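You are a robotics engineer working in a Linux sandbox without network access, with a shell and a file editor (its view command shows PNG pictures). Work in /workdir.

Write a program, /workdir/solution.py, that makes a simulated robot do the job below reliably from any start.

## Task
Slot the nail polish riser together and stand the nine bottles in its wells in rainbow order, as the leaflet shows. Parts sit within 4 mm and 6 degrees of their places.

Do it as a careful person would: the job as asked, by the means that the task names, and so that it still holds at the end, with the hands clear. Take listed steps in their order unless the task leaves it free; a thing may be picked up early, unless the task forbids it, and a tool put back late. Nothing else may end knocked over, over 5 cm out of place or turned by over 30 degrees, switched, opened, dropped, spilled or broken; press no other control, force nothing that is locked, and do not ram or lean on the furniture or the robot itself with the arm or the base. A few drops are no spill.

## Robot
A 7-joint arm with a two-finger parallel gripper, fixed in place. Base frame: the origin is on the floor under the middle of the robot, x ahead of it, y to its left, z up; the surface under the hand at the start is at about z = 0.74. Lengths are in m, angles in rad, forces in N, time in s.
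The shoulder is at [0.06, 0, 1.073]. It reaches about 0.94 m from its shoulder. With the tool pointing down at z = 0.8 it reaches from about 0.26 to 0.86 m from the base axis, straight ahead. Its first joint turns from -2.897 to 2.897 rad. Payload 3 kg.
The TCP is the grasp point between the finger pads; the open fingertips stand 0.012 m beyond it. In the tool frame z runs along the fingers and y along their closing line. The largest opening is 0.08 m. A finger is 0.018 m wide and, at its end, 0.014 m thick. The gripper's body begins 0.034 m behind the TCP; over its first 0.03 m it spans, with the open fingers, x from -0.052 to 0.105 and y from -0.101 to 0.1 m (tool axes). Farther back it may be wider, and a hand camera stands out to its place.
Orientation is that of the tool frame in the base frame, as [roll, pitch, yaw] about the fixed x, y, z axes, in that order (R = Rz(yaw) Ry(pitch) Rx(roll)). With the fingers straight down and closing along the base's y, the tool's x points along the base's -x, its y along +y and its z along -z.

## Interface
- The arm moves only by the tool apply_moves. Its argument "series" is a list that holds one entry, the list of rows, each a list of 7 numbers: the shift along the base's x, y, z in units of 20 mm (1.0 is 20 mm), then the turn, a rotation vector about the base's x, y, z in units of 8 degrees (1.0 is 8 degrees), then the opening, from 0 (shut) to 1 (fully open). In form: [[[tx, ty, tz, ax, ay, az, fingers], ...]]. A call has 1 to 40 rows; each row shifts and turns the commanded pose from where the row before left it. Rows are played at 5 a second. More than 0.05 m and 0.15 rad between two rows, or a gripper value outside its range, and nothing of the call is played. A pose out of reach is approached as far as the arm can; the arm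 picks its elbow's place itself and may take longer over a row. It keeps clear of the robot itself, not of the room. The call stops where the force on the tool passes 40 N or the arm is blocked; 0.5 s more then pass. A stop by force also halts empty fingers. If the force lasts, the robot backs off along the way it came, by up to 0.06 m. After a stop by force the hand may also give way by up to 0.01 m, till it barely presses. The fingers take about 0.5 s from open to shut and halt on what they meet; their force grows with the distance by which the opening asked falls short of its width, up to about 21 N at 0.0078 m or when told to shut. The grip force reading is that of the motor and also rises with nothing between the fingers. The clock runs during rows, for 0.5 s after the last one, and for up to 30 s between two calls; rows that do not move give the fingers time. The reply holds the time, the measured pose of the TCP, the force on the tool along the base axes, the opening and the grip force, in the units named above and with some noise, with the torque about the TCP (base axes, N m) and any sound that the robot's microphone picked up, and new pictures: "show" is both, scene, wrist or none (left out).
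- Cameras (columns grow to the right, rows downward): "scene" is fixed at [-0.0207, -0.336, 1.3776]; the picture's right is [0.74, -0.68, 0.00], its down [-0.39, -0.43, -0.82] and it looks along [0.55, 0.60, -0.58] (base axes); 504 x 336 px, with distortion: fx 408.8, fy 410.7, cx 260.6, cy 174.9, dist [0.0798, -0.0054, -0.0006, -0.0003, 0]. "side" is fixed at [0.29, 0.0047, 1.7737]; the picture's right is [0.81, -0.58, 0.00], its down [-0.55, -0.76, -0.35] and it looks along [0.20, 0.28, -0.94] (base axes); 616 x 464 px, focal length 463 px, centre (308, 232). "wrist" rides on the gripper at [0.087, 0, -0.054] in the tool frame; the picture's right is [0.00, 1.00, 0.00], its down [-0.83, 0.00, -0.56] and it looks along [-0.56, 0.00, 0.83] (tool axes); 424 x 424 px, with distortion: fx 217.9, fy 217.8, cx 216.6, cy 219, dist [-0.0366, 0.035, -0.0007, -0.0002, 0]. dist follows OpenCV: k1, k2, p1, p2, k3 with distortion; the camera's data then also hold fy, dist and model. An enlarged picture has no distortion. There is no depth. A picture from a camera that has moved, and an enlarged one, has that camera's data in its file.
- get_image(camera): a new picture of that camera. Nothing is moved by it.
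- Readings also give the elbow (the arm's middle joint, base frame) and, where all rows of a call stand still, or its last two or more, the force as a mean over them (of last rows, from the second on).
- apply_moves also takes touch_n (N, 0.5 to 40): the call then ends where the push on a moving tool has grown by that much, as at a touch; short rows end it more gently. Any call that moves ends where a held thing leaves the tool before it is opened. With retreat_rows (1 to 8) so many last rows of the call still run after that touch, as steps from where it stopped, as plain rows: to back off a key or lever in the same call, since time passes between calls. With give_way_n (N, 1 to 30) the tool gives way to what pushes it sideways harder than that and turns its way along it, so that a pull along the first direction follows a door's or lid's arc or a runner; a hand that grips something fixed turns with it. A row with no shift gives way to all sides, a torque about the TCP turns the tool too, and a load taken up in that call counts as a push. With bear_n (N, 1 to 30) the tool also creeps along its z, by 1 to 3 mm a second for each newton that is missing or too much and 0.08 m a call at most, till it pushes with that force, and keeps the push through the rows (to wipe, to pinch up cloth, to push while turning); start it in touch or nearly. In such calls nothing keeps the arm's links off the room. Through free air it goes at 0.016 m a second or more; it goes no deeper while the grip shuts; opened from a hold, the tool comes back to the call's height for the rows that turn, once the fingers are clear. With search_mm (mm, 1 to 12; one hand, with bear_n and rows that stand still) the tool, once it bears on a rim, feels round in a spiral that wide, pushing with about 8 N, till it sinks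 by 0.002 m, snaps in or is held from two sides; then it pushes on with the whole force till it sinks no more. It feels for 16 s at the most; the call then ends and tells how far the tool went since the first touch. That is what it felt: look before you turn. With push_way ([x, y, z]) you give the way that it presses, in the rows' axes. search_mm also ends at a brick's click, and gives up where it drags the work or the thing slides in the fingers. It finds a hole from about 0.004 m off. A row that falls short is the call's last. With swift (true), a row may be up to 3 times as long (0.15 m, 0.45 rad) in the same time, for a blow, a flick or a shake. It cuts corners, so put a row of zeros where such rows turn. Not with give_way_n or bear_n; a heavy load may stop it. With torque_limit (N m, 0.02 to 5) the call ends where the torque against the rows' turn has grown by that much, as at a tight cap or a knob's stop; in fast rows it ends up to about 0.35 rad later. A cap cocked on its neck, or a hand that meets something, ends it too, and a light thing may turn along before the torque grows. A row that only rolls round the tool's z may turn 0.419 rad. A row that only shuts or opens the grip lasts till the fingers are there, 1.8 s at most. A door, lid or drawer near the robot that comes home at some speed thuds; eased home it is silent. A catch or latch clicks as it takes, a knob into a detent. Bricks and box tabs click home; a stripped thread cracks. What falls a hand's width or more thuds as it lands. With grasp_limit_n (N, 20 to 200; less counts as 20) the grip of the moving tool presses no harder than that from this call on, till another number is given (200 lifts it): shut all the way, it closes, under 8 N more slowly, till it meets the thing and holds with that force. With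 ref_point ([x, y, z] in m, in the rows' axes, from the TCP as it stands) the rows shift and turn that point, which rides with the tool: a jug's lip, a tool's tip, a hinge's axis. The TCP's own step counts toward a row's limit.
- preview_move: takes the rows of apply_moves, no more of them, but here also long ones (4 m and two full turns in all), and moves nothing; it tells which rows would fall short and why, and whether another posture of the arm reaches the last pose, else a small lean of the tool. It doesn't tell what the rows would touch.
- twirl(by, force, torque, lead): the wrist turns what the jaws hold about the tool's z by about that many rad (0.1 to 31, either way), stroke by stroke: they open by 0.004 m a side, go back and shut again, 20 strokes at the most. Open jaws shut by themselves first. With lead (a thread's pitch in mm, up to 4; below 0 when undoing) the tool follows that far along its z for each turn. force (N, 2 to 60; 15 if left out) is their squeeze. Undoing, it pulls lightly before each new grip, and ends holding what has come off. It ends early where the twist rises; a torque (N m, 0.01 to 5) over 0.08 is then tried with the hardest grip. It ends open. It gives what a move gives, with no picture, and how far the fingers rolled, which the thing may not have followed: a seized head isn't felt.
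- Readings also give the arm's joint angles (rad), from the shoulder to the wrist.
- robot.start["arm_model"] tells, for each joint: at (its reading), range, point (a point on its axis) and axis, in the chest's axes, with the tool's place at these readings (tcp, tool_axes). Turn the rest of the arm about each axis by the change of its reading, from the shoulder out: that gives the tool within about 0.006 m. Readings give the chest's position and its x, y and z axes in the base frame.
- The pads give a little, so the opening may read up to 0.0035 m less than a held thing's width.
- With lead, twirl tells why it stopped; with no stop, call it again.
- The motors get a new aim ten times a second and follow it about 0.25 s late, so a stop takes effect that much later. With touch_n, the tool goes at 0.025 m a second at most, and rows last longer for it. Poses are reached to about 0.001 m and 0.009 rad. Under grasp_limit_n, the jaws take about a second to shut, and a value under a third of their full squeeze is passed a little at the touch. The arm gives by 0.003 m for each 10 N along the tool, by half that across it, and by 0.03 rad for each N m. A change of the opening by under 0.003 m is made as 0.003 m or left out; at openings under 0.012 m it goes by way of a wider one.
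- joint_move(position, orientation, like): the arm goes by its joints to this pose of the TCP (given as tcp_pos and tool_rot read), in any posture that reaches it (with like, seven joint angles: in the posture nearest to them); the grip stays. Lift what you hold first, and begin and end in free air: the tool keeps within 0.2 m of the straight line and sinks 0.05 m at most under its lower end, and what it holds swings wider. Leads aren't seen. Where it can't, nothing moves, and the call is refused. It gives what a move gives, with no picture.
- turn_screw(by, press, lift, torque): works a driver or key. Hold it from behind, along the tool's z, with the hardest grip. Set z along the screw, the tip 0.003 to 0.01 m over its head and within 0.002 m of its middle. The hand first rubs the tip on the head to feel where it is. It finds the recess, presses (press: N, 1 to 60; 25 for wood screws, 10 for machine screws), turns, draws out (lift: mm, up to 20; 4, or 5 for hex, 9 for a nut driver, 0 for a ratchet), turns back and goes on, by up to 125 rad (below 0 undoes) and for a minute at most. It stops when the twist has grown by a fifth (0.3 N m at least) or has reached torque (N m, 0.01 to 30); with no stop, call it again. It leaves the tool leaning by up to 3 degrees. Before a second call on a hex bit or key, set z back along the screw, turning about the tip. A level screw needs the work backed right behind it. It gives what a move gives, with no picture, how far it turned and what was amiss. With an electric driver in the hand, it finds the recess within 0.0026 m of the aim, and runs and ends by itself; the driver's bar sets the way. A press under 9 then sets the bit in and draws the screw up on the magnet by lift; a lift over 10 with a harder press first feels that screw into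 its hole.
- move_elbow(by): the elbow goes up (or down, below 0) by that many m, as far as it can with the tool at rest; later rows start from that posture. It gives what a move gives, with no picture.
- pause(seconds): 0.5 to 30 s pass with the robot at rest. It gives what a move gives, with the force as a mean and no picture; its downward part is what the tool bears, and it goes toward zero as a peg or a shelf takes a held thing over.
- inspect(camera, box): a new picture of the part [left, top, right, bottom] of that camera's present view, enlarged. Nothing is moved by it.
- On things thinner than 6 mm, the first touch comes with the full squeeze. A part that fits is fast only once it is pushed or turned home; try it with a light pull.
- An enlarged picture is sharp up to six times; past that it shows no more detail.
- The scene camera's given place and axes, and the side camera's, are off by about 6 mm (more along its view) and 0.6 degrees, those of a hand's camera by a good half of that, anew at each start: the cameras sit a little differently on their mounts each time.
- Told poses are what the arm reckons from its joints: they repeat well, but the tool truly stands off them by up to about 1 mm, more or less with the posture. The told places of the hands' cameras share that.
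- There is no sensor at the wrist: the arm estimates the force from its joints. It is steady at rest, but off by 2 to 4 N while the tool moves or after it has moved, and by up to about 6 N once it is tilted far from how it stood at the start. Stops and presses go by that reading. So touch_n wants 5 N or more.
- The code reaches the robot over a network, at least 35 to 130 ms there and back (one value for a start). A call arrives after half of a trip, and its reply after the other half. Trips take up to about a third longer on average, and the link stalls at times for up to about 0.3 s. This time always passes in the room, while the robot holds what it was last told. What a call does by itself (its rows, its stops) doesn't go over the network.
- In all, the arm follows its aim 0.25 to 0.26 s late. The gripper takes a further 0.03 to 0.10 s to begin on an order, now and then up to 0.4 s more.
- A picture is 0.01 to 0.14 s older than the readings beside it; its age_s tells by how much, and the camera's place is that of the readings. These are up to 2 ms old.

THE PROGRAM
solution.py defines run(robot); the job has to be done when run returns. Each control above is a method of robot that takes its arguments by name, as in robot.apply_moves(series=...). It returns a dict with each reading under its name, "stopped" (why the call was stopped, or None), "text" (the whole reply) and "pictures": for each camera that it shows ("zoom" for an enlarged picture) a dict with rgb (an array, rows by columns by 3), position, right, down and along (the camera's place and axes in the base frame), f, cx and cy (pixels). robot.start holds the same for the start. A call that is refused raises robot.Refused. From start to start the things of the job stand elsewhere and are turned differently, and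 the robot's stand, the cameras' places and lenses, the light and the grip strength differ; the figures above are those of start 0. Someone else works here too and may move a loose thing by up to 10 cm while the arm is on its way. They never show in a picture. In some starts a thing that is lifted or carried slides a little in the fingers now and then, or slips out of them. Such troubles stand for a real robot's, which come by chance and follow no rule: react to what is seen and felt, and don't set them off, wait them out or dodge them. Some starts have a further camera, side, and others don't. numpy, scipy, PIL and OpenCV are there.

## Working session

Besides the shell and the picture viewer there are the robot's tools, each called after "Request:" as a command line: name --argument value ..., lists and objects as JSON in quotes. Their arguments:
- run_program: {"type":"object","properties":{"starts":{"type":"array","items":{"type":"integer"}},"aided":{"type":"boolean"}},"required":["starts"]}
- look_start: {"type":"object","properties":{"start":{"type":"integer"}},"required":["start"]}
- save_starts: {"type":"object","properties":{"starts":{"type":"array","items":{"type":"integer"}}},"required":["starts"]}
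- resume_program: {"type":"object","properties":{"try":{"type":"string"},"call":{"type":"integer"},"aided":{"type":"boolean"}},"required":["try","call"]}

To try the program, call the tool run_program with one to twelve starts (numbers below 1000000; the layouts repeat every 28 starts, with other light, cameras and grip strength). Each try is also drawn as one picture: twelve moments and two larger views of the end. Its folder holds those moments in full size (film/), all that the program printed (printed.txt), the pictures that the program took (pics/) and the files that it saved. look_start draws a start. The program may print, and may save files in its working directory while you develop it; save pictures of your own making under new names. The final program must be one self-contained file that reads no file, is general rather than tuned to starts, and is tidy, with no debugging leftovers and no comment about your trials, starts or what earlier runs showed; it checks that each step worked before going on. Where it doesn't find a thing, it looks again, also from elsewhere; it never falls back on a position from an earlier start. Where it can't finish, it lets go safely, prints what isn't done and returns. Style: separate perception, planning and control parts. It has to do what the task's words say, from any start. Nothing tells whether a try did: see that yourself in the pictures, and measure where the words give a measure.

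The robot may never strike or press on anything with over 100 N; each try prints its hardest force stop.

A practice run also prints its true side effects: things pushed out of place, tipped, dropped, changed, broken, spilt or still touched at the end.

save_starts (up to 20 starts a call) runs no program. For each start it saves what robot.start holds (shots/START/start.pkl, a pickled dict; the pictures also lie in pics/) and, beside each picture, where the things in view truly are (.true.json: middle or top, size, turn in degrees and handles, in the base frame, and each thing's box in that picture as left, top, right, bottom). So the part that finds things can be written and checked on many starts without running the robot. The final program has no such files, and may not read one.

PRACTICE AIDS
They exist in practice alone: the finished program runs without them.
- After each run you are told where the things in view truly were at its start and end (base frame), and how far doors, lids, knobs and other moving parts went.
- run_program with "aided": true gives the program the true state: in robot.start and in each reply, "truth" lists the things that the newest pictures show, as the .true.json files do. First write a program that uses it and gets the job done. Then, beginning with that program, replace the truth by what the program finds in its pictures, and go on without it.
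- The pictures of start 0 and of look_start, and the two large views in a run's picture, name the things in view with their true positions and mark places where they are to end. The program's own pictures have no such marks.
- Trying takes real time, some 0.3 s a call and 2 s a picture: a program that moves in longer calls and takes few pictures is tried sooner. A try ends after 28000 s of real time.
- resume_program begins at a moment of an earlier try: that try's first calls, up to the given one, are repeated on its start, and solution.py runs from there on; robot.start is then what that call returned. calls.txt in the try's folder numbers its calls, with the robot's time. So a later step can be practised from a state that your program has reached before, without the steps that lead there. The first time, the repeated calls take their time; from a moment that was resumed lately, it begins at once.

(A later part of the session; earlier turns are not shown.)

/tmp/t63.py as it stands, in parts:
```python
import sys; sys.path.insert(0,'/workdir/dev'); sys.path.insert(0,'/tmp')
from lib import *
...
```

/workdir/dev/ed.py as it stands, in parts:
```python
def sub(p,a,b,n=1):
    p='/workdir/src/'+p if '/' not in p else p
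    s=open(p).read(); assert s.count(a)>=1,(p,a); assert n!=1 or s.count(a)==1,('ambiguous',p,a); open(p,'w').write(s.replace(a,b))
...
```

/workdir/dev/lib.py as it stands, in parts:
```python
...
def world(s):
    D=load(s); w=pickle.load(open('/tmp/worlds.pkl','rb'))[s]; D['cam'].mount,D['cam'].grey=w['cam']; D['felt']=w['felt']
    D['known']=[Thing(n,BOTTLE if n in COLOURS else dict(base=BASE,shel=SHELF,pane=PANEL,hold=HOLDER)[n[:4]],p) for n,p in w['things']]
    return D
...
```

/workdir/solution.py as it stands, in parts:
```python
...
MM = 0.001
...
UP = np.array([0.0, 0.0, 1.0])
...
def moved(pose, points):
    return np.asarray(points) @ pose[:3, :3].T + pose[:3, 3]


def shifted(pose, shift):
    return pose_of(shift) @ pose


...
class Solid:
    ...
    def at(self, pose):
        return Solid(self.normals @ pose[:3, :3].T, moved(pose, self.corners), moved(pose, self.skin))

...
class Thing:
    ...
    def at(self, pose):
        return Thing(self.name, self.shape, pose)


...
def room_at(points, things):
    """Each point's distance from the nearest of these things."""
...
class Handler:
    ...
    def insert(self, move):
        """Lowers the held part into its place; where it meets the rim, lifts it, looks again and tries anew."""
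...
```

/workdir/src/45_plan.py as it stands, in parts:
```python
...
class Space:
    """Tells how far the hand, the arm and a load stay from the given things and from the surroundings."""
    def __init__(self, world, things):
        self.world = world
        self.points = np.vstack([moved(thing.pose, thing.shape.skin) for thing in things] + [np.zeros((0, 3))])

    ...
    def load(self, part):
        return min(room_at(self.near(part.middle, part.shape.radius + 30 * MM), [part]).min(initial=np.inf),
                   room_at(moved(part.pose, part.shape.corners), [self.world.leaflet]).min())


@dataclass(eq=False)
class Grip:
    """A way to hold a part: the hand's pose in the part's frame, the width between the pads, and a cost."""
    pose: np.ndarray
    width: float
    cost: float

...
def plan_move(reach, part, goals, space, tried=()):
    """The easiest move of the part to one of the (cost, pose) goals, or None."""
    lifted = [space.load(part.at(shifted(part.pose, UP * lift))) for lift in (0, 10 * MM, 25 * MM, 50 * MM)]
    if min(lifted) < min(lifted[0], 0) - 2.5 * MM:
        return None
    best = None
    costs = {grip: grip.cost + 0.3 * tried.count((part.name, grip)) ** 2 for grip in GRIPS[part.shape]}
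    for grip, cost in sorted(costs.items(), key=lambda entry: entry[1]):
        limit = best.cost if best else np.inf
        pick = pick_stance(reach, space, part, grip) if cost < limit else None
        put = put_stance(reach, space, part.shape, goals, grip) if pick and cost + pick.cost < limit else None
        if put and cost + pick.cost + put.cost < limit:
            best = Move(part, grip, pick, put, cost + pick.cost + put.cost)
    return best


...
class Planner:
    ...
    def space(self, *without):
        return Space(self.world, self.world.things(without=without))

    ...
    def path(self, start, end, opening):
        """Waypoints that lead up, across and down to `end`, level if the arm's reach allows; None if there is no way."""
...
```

```bash
cd /workdir; cat src/30_find.py
```

```text
# Against the grey felt: each polish's hue, how far a hue may differ from it (degrees), and its chroma.
PAINTS = {"red": (0, 15, 0.4), "orange": (19, 11, 0.55), "yellow": (48, 11, 0.55), "green": (118, 40, 0.2),
          "teal": (181, 25, 0.25), "blue": (231, 22, 0.36), "purple": (275, 24, 0.28), "pink": (329, 19, 0.28)}


def warmth(image):
    """How much redder than blue each pixel is: high for wood, near zero for felt."""
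    return (image[..., 0] - image[..., 2]) / (image.sum(-1) + 30)


def tint(view, name):
    """How far each pixel looks like a polish, "white" plastic, a white "ridge" or a "hollow" in wood: 0 to 1."""
    def surroundings(image, operation, span):
        size = int(span * view.f / (view.eye[2] - TABLE_Z)) | 1
        return np.maximum(cv2.morphologyEx(image, operation, np.ones((size, size), np.uint8)), 0.01)

    if name not in view.cache:
        hue, saturation, value = cv2.split(cv2.cvtColor(view.image / view.camera.grey, cv2.COLOR_RGB2HSV))
        chroma = saturation * value
        woody = ramp(np.abs(hue - 33), 30, 15) * ramp(saturation, 0.08, 0.18)
        if name == "white":
            likeness = ramp(value, 1.05, 1.35) * ramp(chroma, 0.32, 0.22) * (1 - woody)
        elif name == "ridge":
            likeness = tint(view, "white") * ramp(value / surroundings(value, cv2.MORPH_OPEN, 20 * MM), 1.1, 1.3)
        elif name == "hollow":
            likeness = woody * ramp(value / surroundings(value, cv2.MORPH_CLOSE, 45 * MM), 0.86, 0.68)
        elif name == "black":
            likeness = ramp(value, 0.78, 0.52) * ramp(chroma, 0.18, 0.11)
        else:
            middle, width, vivid = PAINTS[name]
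            likeness = ramp(np.abs((hue - middle + 180) % 360 - 180), width, 0.55 * width)
            likeness *= ramp(chroma, 0.6 * vivid, vivid)
        view.cache[name] = likeness
    return view.cache[name]


def find_felt(views):
    """The felt board, as the grey rectangle with wood around it: its pose, +y away from the robot, and a score."""
    grid = Grid(np.eye(4), (-0.8, 1.5), (-1.4, 1.4), 10 * MM)
    warm, shown = grid.blend(views, lambda view: cv2.GaussianBlur(warmth(view.image), (0, 0), 1.0), TABLE_Z + 4 * MM)
    rim = FELT.edges[::2]
    inner, outer = rim[:, POINT] - 15 * MM * rim[:, FLANK], rim[:, POINT] + 15 * MM * rim[:, FLANK]
    near = np.linalg.norm(grid.points(0)[..., :2], axis=-1) < 1.0
    best = (-1, None)
    for yaw in np.arange(0, 180, 1.5) * DEG:
        layers = zip(*(grid.gather(image, offsets, yaw) for image in (warm, shown) for offsets in (inner, outer)))
        score = near * sum(np.clip((wood - felt) / 0.06, -1, 1) * a * b for felt, wood, a, b in layers) / len(rim)
        if score.max() > best[0]:
            best = (score.max(), grid.pose(*np.unravel_index(score.argmax(), score.shape), TABLE_Z, yaw))
    score, pose = best
    return (pose if pose[:2, 1] @ pose[:2, 3] > 0 else pose @ flat_pose(0, 0, 0, np.pi)), score


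def felt_grey(views, felt):
    """The felt's colour in these views: that of its pixels which are neither wood nor polish."""
    grid = Grid(felt, (-0.42, 0.42), (-0.15, 0.15), 5 * MM)
    colours = np.vstack([image[shown > 0] for image, shown in (grid.redraw(v, v.image, FELT_Z) for v in views)])
    warm = warmth(colours)
    return np.median(colours[np.abs(warm - np.percentile(warm, 30)) < 0.01], axis=0).astype(np.float32)


def table_grid(felt, cell=3 * MM):
    return Grid(felt, TABLE_X, TABLE_Y, cell)


def find_cloth(views, felt):
    """The cloth, as a block round the red area that is too large for a bottle; None if there is none."""
    grid = table_grid(felt, 6 * MM)
    red = grid.blend(views, lambda view: tint(view, "red"), TABLE_Z + 30 * MM)[0] > 0.4
    red = cv2.morphologyEx(cv2.dilate(red.astype(np.uint8), None), cv2.MORPH_OPEN, np.ones((12, 12), np.uint8))
    rows, columns = np.nonzero(red)
    if not len(rows):
        return None
    xs, ys = (ticks[[found.min(), found.max()]] / MM for ticks, found in ((grid.xs, columns), (grid.ys, rows)))
    return Thing("cloth", Shape([box(xs, ys, (0, 70), 12)]), felt)


@dataclass
class Pattern:
    """How a part that rests in a certain way is spotted: a tint, and points (mm) with and without it."""
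    tint: str
    marked: list
    plain: list
    rest: np.ndarray = field(default_factory=pose_of)
    turn: float = np.pi


def spots(xs, ys, zs):
    return list(itertools.product(xs, ys, zs))


def standing_panel():
    tops = [(y + dy, z + dz) for y, z in zip(STEP_Y / MM, TREAD_Z / MM) for dy, dz in ((-17, 0), (-3, 15), (3, 15), (17, 0))]
    return Pattern("ridge", [(0, y, z) for y, z in tops], [(x, y, z) for x in (-13, 13) for y, z in tops],
                   shifted(resting(PANEL, 0, 0), UP * HOLDER_FLOOR), 2 * np.pi)


def fallen_panel(about_x, about_y, end_up=0):
    tops = [(y + dy, z + dz) for y, z in zip(STEP_Y / MM, TREAD_Z / MM) for dy, dz in ((-17, 0), (0, 15), (17, 0))]
    inside = [(y, z - 6) for y, z in tops] + [(y, 6) for y in range(-68, 69, 34)] + [(68, 30), (68, 55)]
    outside = [(y, z + 9) for y, z in tops] + [(y, -9) for y in range(-68, 69, 34)] + [(84, 20), (84, 60), (-84, 12)]
    return Pattern("white", [(0, y, z) for y, z in inside], [(0, y, z) for y, z in outside],
                   resting(PANEL, about_x, about_y, end_up), 2 * np.pi)


def shelf_pattern(about_x, about_y):
    wells, z = spots((-68, -52, -8, 8, 52, 68), (-8, 8), [16]), 16
    if abs(about_x) > 90:
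        wells, z = [], 0
    return Pattern("hollow", wells + spots((-105, 105), (-4, 0, 4), [z]),
                   spots((-88, -30, 30, 88), (-14, 0, 14), [z]) + spots((-105, 105), (-16, 16), [z]),
                   resting(SHELF, about_x, about_y), 2 * np.pi if about_y or about_x % 180 else np.pi)


# How each shape usually rests, and how else it may have come to rest after a fall.
PATTERNS = {
    BASE: [Pattern("hollow", spots((-105, 105), range(-66, 67, 22), [16]),
                   spots((-116, -93, 93, 116), range(-66, 67, 33), [16]) + spots((-105, 105), (-82, 82), [16]))],
    SHELF: [shelf_pattern(0, 0)],
    PANEL: [standing_panel(), fallen_panel(0, -90), fallen_panel(0, 90)],
}
ODD_PATTERNS = {
    BASE: [],
    SHELF: [shelf_pattern(*turns) for turns in ((180, 0), (0, 11), (0, 22), (0, 33), (25, 0), (55, 0), (85, 0),
                                                (25, 15), (-25, 15), (180, 11), (180, 22))],
    PANEL: [fallen_panel(0, side * lean, end_up) for side in (-1, 1)
            for lean, end_up in ((20, 0), (45, 0), (70, 0), (110, 0), (90, -22), (90, 22), (60, -22), (60, 22))],
}


def scan(views, grid, pattern, level, count, taken=()):
    """The poses on this level, outside the things `taken`, at which the pattern shows best; with their scores."""
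    points = moved(pattern.rest, np.array(pattern.marked + pattern.plain) * MM)
    weights = np.repeat([1 / len(pattern.marked), -1 / len(pattern.plain)], [len(pattern.marked), len(pattern.plain)])
    heights = np.round(points[:, 2] / (4 * MM)) * 4 * MM
    layers = {z: grid.blend(views, lambda view: tint(view, pattern.tint), level + z)[0] for z in set(heights)}
    yaws = np.arange(0, pattern.turn, 3 * DEG)
    scores = np.array([sum(float(weight) * layer for z, image in layers.items() for weight, layer in
                           zip(weights[heights == z], grid.gather(image, points[heights == z], yaw))) for yaw in yaws])
    best, found = scores.max(0), []
    promising = best > 0.15
    best[promising] *= room_at(grid.points(level + heights.mean())[promising], taken) > 9 * MM
    for _ in range(count):
        row, column = np.unravel_index(best.argmax(), best.shape)
        found.append((best[row, column], grid.pose(row, column, level, yaws[scores[:, row, column].argmax()]) @ pattern.rest))
        cv2.circle(best, (int(column), int(row)), int(20 * MM / grid.cell), -1, -1)
    return [(score, pose) for score, pose in found if score > 0.15]


def overlaps(thing, others):
    """Whether the thing would take up room that another one has."""
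    return any(gap_between(thing, other) < -3.5 * MM for other in others if other.name != thing.name)


def find_parts(shape, views, felt, others, count, levels=(FELT_Z - 2 * MM,), odd=False):
    """The poses of up to `count` parts of this shape that aren't among the other things; if `odd`, of fallen ones."""
    def is_new(pose, things):
        return not any(thing.shape is shape and distance(thing.pose, pose) < 15 * MM for thing in things)

    patterns, tries, least, spread = ((ODD_PATTERNS, 3, 0.3, (5, 5, 7, 10, 10, 4)) if odd else
                                      (PATTERNS, 10, 0.5, (3, 3, 4, 3, 3, 3)))
    candidates, found = [], []
    for pattern, level in itertools.product(patterns[shape], levels):
        for score, pose in scan(views, table_grid(felt), pattern, level, tries, others if odd else ()):
            if score > least and is_new(pose, others):
                result = fit(Thing("part", shape, pose), views, others, spread)
                if result.match > shape.match and result.shown > 0.3:
                    candidates.append((score * result.match, result.pose))
    for _, pose in sorted(candidates, key=lambda candidate: -candidate[0]):
        part = Thing("part %d" % len(found), shape, pose)
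        if len(found) < count and is_new(pose, others + found) and not overlaps(part, others + found):
            found.append(part)
    return [part.pose for part in found]


def holder_under(panels):
    """The pose of the holder, if these two panels stand in it; else None."""
    first, second = panels
    offset = inverse(first) @ second
    if np.abs(np.abs(offset[:3, 3]) - (48 * MM, 0, 0)).max() > 10 * MM or max(tilt_of(first), tilt_of(second)) > 8 * DEG:
        return None
    middle = moved(first, (offset[0, 3] / 2, 10 * MM, 0))
    return flat_pose(middle[0], middle[1], FELT_Z, yaw_of(first[:3, 0]))


def bottle_colours(bottle, views, others):
    """How well the views show the bottle's polish where its body would be, and white where its cap would be."""
    others = [other for other in others if other.name != bottle.name]
    seen = []
    for name, local, screens in ((bottle.name, BODY_POINTS, [CAP]), ("white", CAP_POINTS, [CAP_DOT, BOTTLE.solids[0]])):
        points, values = moved(bottle.pose, local), [[0.3]]
        for view in views:
            eye, pixels = moved(inverse(bottle.pose), view.eye), view.project(points)
            clear = (sample(view.clear, pixels) > 0.99) & in_sight(view, points, others, 1 * MM)
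            for screen in screens:
                clear &= ~screen.blocks(eye, local, 1 * MM)
            values.append(sample(tint(view, name), pixels[clear]))
        seen.append(np.concatenate(values).mean())
    return seen


def bottle_attitudes(middle, level):
    """The ways a bottle can lean or lie with the middle of its body over this point."""
    for tilt, out in itertools.product(np.array([20, 42, 65, 90]) * DEG, spokes(24)):
        axis = out * np.sin(tilt) + UP * np.cos(tilt)
        foot = middle - 18 * MM * axis
        yield axis_pose((foot[0], foot[1], level + BOTTLE_RADIUS * np.sin(tilt)), axis)


def bottle_credit(bottle, match, views, others):
    """How sure it is that this bottle is where a fit with this match has put it."""
    body, cap = bottle_colours(bottle, views, others)
    return match * ramp(body, 0.15, 0.5) * ramp(cap, 0.3, 0.65)


def find_bottle(colour, views, felt, others, levels=(FELT_Z - 3 * MM,)):
    """The pose of the bottle of this colour, or None."""
    others = [other for other in others if other.name != colour]
    disc = [(*point[:2], 18) for point in np.vstack([spokes(8) * 11, spokes(4) * 5])]
    pattern = Pattern(colour, disc, [(*point[:2], 18) for point in spokes(12) * 34], turn=DEG)
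    places = [pose for level in levels for _, pose in scan(views, table_grid(felt), pattern, level, 10, others)]
    guesses = itertools.chain([(places, 4)], ((bottle_attitudes(place[:3, 3], place[2, 3]), 9) for place in places[:6]))
    best = (0.45, None)
    for poses, sway in guesses:
        rated = [(np.prod(bottle_colours(Thing(colour, BOTTLE, pose), views, [])), pose) for pose in poses]
        for rating, pose in sorted(rated, key=lambda entry: -entry[0])[:3]:
            if rating > 0.1 and best[0] < 0.6:
                result = fit(Thing(colour, BOTTLE, pose), views, others, (4, 4, 4, sway, sway, sway))
                bottle = Thing(colour, BOTTLE, result.pose)
                credit = bottle_credit(bottle, result.match, views, others)
                if credit > best[0] and not overlaps(bottle, others):
                    best = (credit, result.pose)
        if best[0] >= 0.6:
            break
    return best[1]
```

```bash
cd /workdir; cat src/25_fit.py
```

```text
DIRECTIONS = 8


def edge_distances(view):
    """For each of several directions, every pixel's distance from an edge of the picture that faces that way."""
    if "edges" not in view.cache:
        smooth = cv2.GaussianBlur(view.image, (0, 0), 0.8)
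        gain = 160 / (cv2.GaussianBlur(smooth.mean(-1), (0, 0), 3) + 40)
        slopes = np.stack([cv2.Sobel(smooth, cv2.CV_32F, *order) * gain[..., None] for order in ((1, 0), (0, 1))])
        channel = (slopes ** 2).sum(0).argmax(-1)
        dx, dy = np.take_along_axis(slopes, channel[None, ..., None], -1)[..., 0]
        edges = cv2.Canny(dx.astype(np.int16), dy.astype(np.int16), 20, 36, L2gradient=True) > 0
        facing = np.arctan2(dy, dx)
        layers = []
        for direction in np.arange(DIRECTIONS) * np.pi / DIRECTIONS:
            chosen = edges & (np.cos(2 * (facing - direction)) > np.cos(2 * np.pi / DIRECTIONS))
            layers.append(cv2.distanceTransform((~chosen).astype(np.uint8), cv2.DIST_L2, 3))
        view.cache["edges"] = np.minimum(np.stack(layers), 255).astype(np.uint8)
    return view.cache["edges"]


def in_sight(view, points, things, margin):
    """Which points no thing hides from the view."""
    seen = np.ones(len(points), bool)
    for thing in things if len(points) else ():
        rays, offset = unit(points - view.eye), thing.middle - view.eye
        if np.linalg.norm(np.cross(rays, offset), axis=1).min() < thing.shape.radius + 2 * MM:
            back = inverse(thing.pose)
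            for solid in thing.shape.solids:
                seen &= ~solid.blocks(moved(back, view.eye), moved(back, points), margin)
    return seen


class Outline:
    """The samples of a thing's edges that a view should show, with their places and normals in the picture."""

    def __init__(self, view, thing, others, held=False):
        edges, rotation = open_edges(thing, others), thing.pose[:3, :3]
        points = moved(thing.pose, edges[:, POINT])
        toward = (view.eye - points) @ rotation
        face, flank = ((edges[:, side] * toward).sum(1) > 0 for side in (FACE, FLANK))
        keep = (face != flank) | (face & flank & (edges[:, CREASE] > 0))
        self.possible = max(keep.sum(), 1)
        pixels = view.project(points)
        keep &= (sample(view.free if held else view.clear, pixels) > 0.99)
        keep &= ((pixels > 4) & (pixels < view.size - 5)).all(1)
        keep[keep] = in_sight(view, points[keep], [thing], -0.7 * MM) & in_sight(view, points[keep], others, 1 * MM)
        edges, points, self.pixels = edges[keep], points[keep], pixels[keep]
        self.view, self.local, self.bright = view, edges[:, POINT], edges[:, BRIGHT] > 0
        self.scale = view.f / np.linalg.norm(points - view.eye, axis=1)
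        self.tangents = unit(view.project(points + 1e-4 * edges[:, TANGENT] @ rotation.T) - self.pixels)
        self.normals = self.tangents[:, ::-1] * (1, -1)
        onto_face = edges[:, FACE] * (edges[:, FACE] * edges[:, FLANK]).sum(1, keepdims=True) - edges[:, FLANK]
        side = ((view.project(points + 1e-4 * onto_face @ rotation.T) - self.pixels) * self.normals).sum(1)
        self.normals *= np.where(side < 0, -1, 1)[:, None]
        self.slack = 0.6 + 0.3 * MM * self.scale

    def __len__(self):
        return len(self.local)

    def nearness(self, poses, blur):
        """For each pose of the thing, how many of the samples then lie near a like edge of the picture."""
        stride = max(1, len(self) // 120)
        local = self.local[::stride]
        pixels = np.round(self.view.project(local @ poses[:, :3, :3].transpose(0, 2, 1) + poses[:, None, :3, 3]))
        columns, rows = np.moveaxis(np.clip(pixels, 0, self.view.size - 1).astype(int), -1, 0)
        facing = np.round(yaw_of(self.normals[::stride].T) / np.pi * DIRECTIONS).astype(int) % DIRECTIONS
        gaps = edge_distances(self.view)[facing, rows, columns]
        return np.maximum(0, 1 - gaps / (1.5 + blur * self.scale[::stride])).sum(1) * stride

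    def measure(self):
        """Finds the steps in the picture across each sample: how far off they lie and how distinct they are."""
        offsets = np.arange(-9, 10) * np.maximum(self.slack, 1)[:, None] * 0.7
        along = np.array([-1.4, 0, 1.4])[:, None, None, None] * self.tangents[:, None]
        profiles = sample(self.view.image, self.pixels[:, None] + offsets[..., None] * self.normals[:, None] + along)
        profiles = profiles.mean(0)
        slopes = gaussian_filter1d(profiles, 1.0, axis=1, order=1) / 0.7
        strength = np.sqrt((slopes ** 2).mean(-1)) * 160 / (profiles.mean((1, 2))[:, None] + 40)
        strength *= ~self.bright[:, None] | (slopes.sum(-1) > 0)
        before, at, after = strength[:, :-2], strength[:, 1:-1], strength[:, 2:]
        peak = (at > before) & (at >= after)
        between = 0.5 * (after - before) / np.maximum(2 * at - before - after, 1e-6)
        self.steps = offsets[:, 1:-1] + peak * between * (offsets[:, 1:2] - offsets[:, :1])
        self.strength = peak * at
        return self

    def misses(self, pose, tolerance):
        """With the thing at `pose`: each sample's way to its best step (in units of its slack), and its weight."""
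        shifts = self.shifts(pose)
        gaps = (self.steps - shifts[:, None]) / self.slack[:, None]
        weights = ramp(self.strength, 1.2, 4) * np.exp(-0.5 * (gaps / tolerance) ** 2)
        best = (weights * np.minimum(self.strength, 25) ** 0.5).argmax(1)[:, None]
        return np.take_along_axis(gaps, best, 1)[:, 0], np.take_along_axis(weights, best, 1)[:, 0]

    def shifts(self, pose):
        return ((self.view.project(moved(pose, self.local)) - self.pixels) * self.normals).sum(1)


@dataclass
class Fit:
    """A pose fitted to pictures: the share of the edges in sight that `match`, the share `shown`, and their `count`."""
    pose: np.ndarray
    match: float = 0.0
    shown: float = 0.0
    count: int = 0


def outlines_of(thing, views, others, held=False):
    others = [other for other in others if other.name != thing.name]
    return [outline for view in views if len(outline := Outline(view, thing, others, held)) >= 8]


def settle(unknowns, outlines, pose_for, tolerances):
    """Least squares over the unknowns, each with a prior of 0 +- 1, that bring the outlines onto their steps."""
    def shifts(values):
        pose = pose_for(values)
        return np.concatenate([outline.shifts(pose) / outline.slack for outline in outlines])

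    here = shifts(unknowns)
    rates = np.column_stack([(shifts(unknowns + 1e-3 * step) - here) / 1e-3 for step in np.eye(len(unknowns))])
    for tolerance in tolerances:
        pose = pose_for(unknowns)
        gaps, weights = np.hstack([outline.misses(pose, tolerance) for outline in outlines])
        weighted = rates.T * weights / 2
        unknowns = unknowns + np.linalg.solve(weighted @ rates + np.eye(len(unknowns)), weighted @ gaps - unknowns)
    return unknowns


def fit(thing, views, others, spread, frame=None, held=False):
    """Fits a thing to the views' edges. `spread`: its doubt along (mm) and about (degrees) the axes of `frame`."""
    frame = flat_pose(*thing.middle, yaw_of(thing.pose[:3, 0])) if frame is None else frame
    spread = np.asarray(spread, float) * np.repeat([MM, DEG], 3)
    relative = inverse(frame) @ thing.pose

    def pose_for(values):
        steps = np.atleast_2d(values) * spread
        poses = np.tile(np.eye(4), (len(steps), 1, 1))
        poses[:, :3, :3], poses[:, :3, 3] = Rotation.from_rotvec(steps[:, 3:]).as_matrix(), steps[:, :3]
        return (frame @ poses @ relative).reshape(np.shape(values)[:-1] + (4, 4))

    def refined(values):
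        for tolerances in ((2.0, 1.5, 1.5, 1.0), (1.0, 0.8, 0.8)):
            outlines = [outline.measure() for outline in outlines_of(thing.at(pose_for(values)), views, others, held)]
            if not outlines:
                return Fit(thing.pose)
            values = settle(values, outlines, pose_for, tolerances)
        weights = np.concatenate([outline.misses(pose_for(values), 1.0)[1] for outline in outlines])
        shown = max(len(outline) / outline.possible for outline in outlines)
        return Fit(pose_for(values), weights.mean(), shown, len(weights))

    random = np.random.default_rng(0)
    sway = np.linalg.norm(spread[:3]) + thing.shape.radius * np.linalg.norm(spread[3:])
    swarm, width = np.zeros((1, 6)), 1.0
    while width * sway > 1 * MM and (outlines := outlines_of(thing.at(pose_for(swarm[0])), views, others, held)):
        count = 1500 if width == 1 else 500
        swarm = np.vstack([swarm, swarm[random.integers(len(swarm), size=count)] + width * random.normal(size=(count, 6))])
        scores = sum(outline.nearness(pose_for(swarm), 0.3 * width * sway) for outline in outlines)
        scores = scores / sum(map(len, outlines)) - 0.003 * (swarm ** 2).sum(1)
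        swarm, width = swarm[np.argsort(-scores)[:25]], width * 0.55
    near, far = refined(np.zeros(6)), refined(swarm[0])
    return far if far.match > near.match + 0.01 else near


def refit(thing, views, others, spread):
    """As `fit`; where that isn't convincing, the thing may have rocked or been nudged, and is sought more widely."""
    result = fit(thing, views, others, spread)
    if result.count >= 25 and result.match < 0.8:
        wider = fit(thing, views, others, np.maximum(spread, (5, 5, 3, 3, 3, 3)))
        if wider.count > 80 and wider.match > max(result.match + 0.08, thing.shape.match + 0.05):
            return wider
    return result


def calibrate(thing, views, others):
    """The camera's true place on the hand against its told one, from views of one thing taken from all sides."""
    seen = [fit(thing, [view], others, (6, 6, 4, 1.5, 1.5, 2)) for view in views]
    pairs = [(view, one) for view, one in zip(views, seen) if one.match > 0.55 and one.shown > 0.5]
    if len(pairs) < 4:
        return None
    outlines = [outlines_of(thing.at(one.pose), [view], others)[0].measure() for view, one in pairs]
    aims = [outline.misses(one.pose, 0.8) for outline, (_, one) in zip(outlines, pairs)]
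    spread = np.array([4 * MM] * 3 + [0.4 * DEG] * 3 + [10 * MM] * 3 + [3 * DEG] * 3)

    def residuals(values):
        mount, change = (pose_of(*part) for part in (values * spread).reshape(2, 2, 3))
        rows = [values]
        for outline, (gaps, weights) in zip(outlines, aims):
            view = outline.view
            pose = view.pose @ inverse(view.told @ mount) @ thing.pose @ change
            rows.append((outline.shifts(pose) / outline.slack - gaps) * np.sqrt(weights / 2))
        return np.concatenate(rows)

    result = least_squares(residuals, np.zeros(12), loss="soft_l1")
    if np.sqrt(np.mean(result.fun[12:] ** 2)) > 0.8:
        return None
    return pose_of(*(result.x[:6] * spread[:6]).reshape(2, 3))
```

```bash
cd /workdir; python - <<'EOF'
import sys; sys.path.insert(0,'/workdir/dev')
from ed import *
sub('45_plan.py','''        self.world = world
        self.points = np.vstack(''','''        self.world, self.things = world, things
        self.points = np.vstack(''')
sub('45_plan.py','''                   room_at(moved(part.pose, part.shape.corners), [self.world.leaflet]).min())

''','''                   room_at(moved(part.pose, part.shape.corners), [self.world.leaflet]).min())

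    def pins(self, part):
        """Whether another part lies on this one or stands over it, so that it can't be lifted."""
        parts = Space(self.world, [thing for thing in self.things if thing not in self.world.clutter.values()])
        rooms = [parts.load(part.at(shifted(part.pose, UP * lift))) for lift in (0, 10 * MM, 25 * MM, 50 * MM)]
        return min(rooms) < min(rooms[0], 0) - 2.5 * MM

''')
sub('45_plan.py','''    lifted = [space.load(part.at(shifted(part.pose, UP * lift))) for lift in (0, 10 * MM, 25 * MM, 50 * MM)]
    if min(lifted) < min(lifted[0], 0) - 2.5 * MM:
        return None
''','''    if space.pins(part):
        return None
''')
EOF
export OMP_NUM_THREADS=1; python /tmp/t63.py 2 4; dev/build.sh final; wc -l solution.py
nohup sh -c 'for k in 3 4 5; do python /tmp/t63.py $k 4 6 8 11 12 13 14 17 18 19 20 22 23 24 26 27 9 10 3; done' > /tmp/mc3.txt 2>&1 &
```

```text
4 113s  shelf 2 3.1(p24) PARK teal 0.9(p0) PARK yellow 4.5(p90)
2092 solution.py
```

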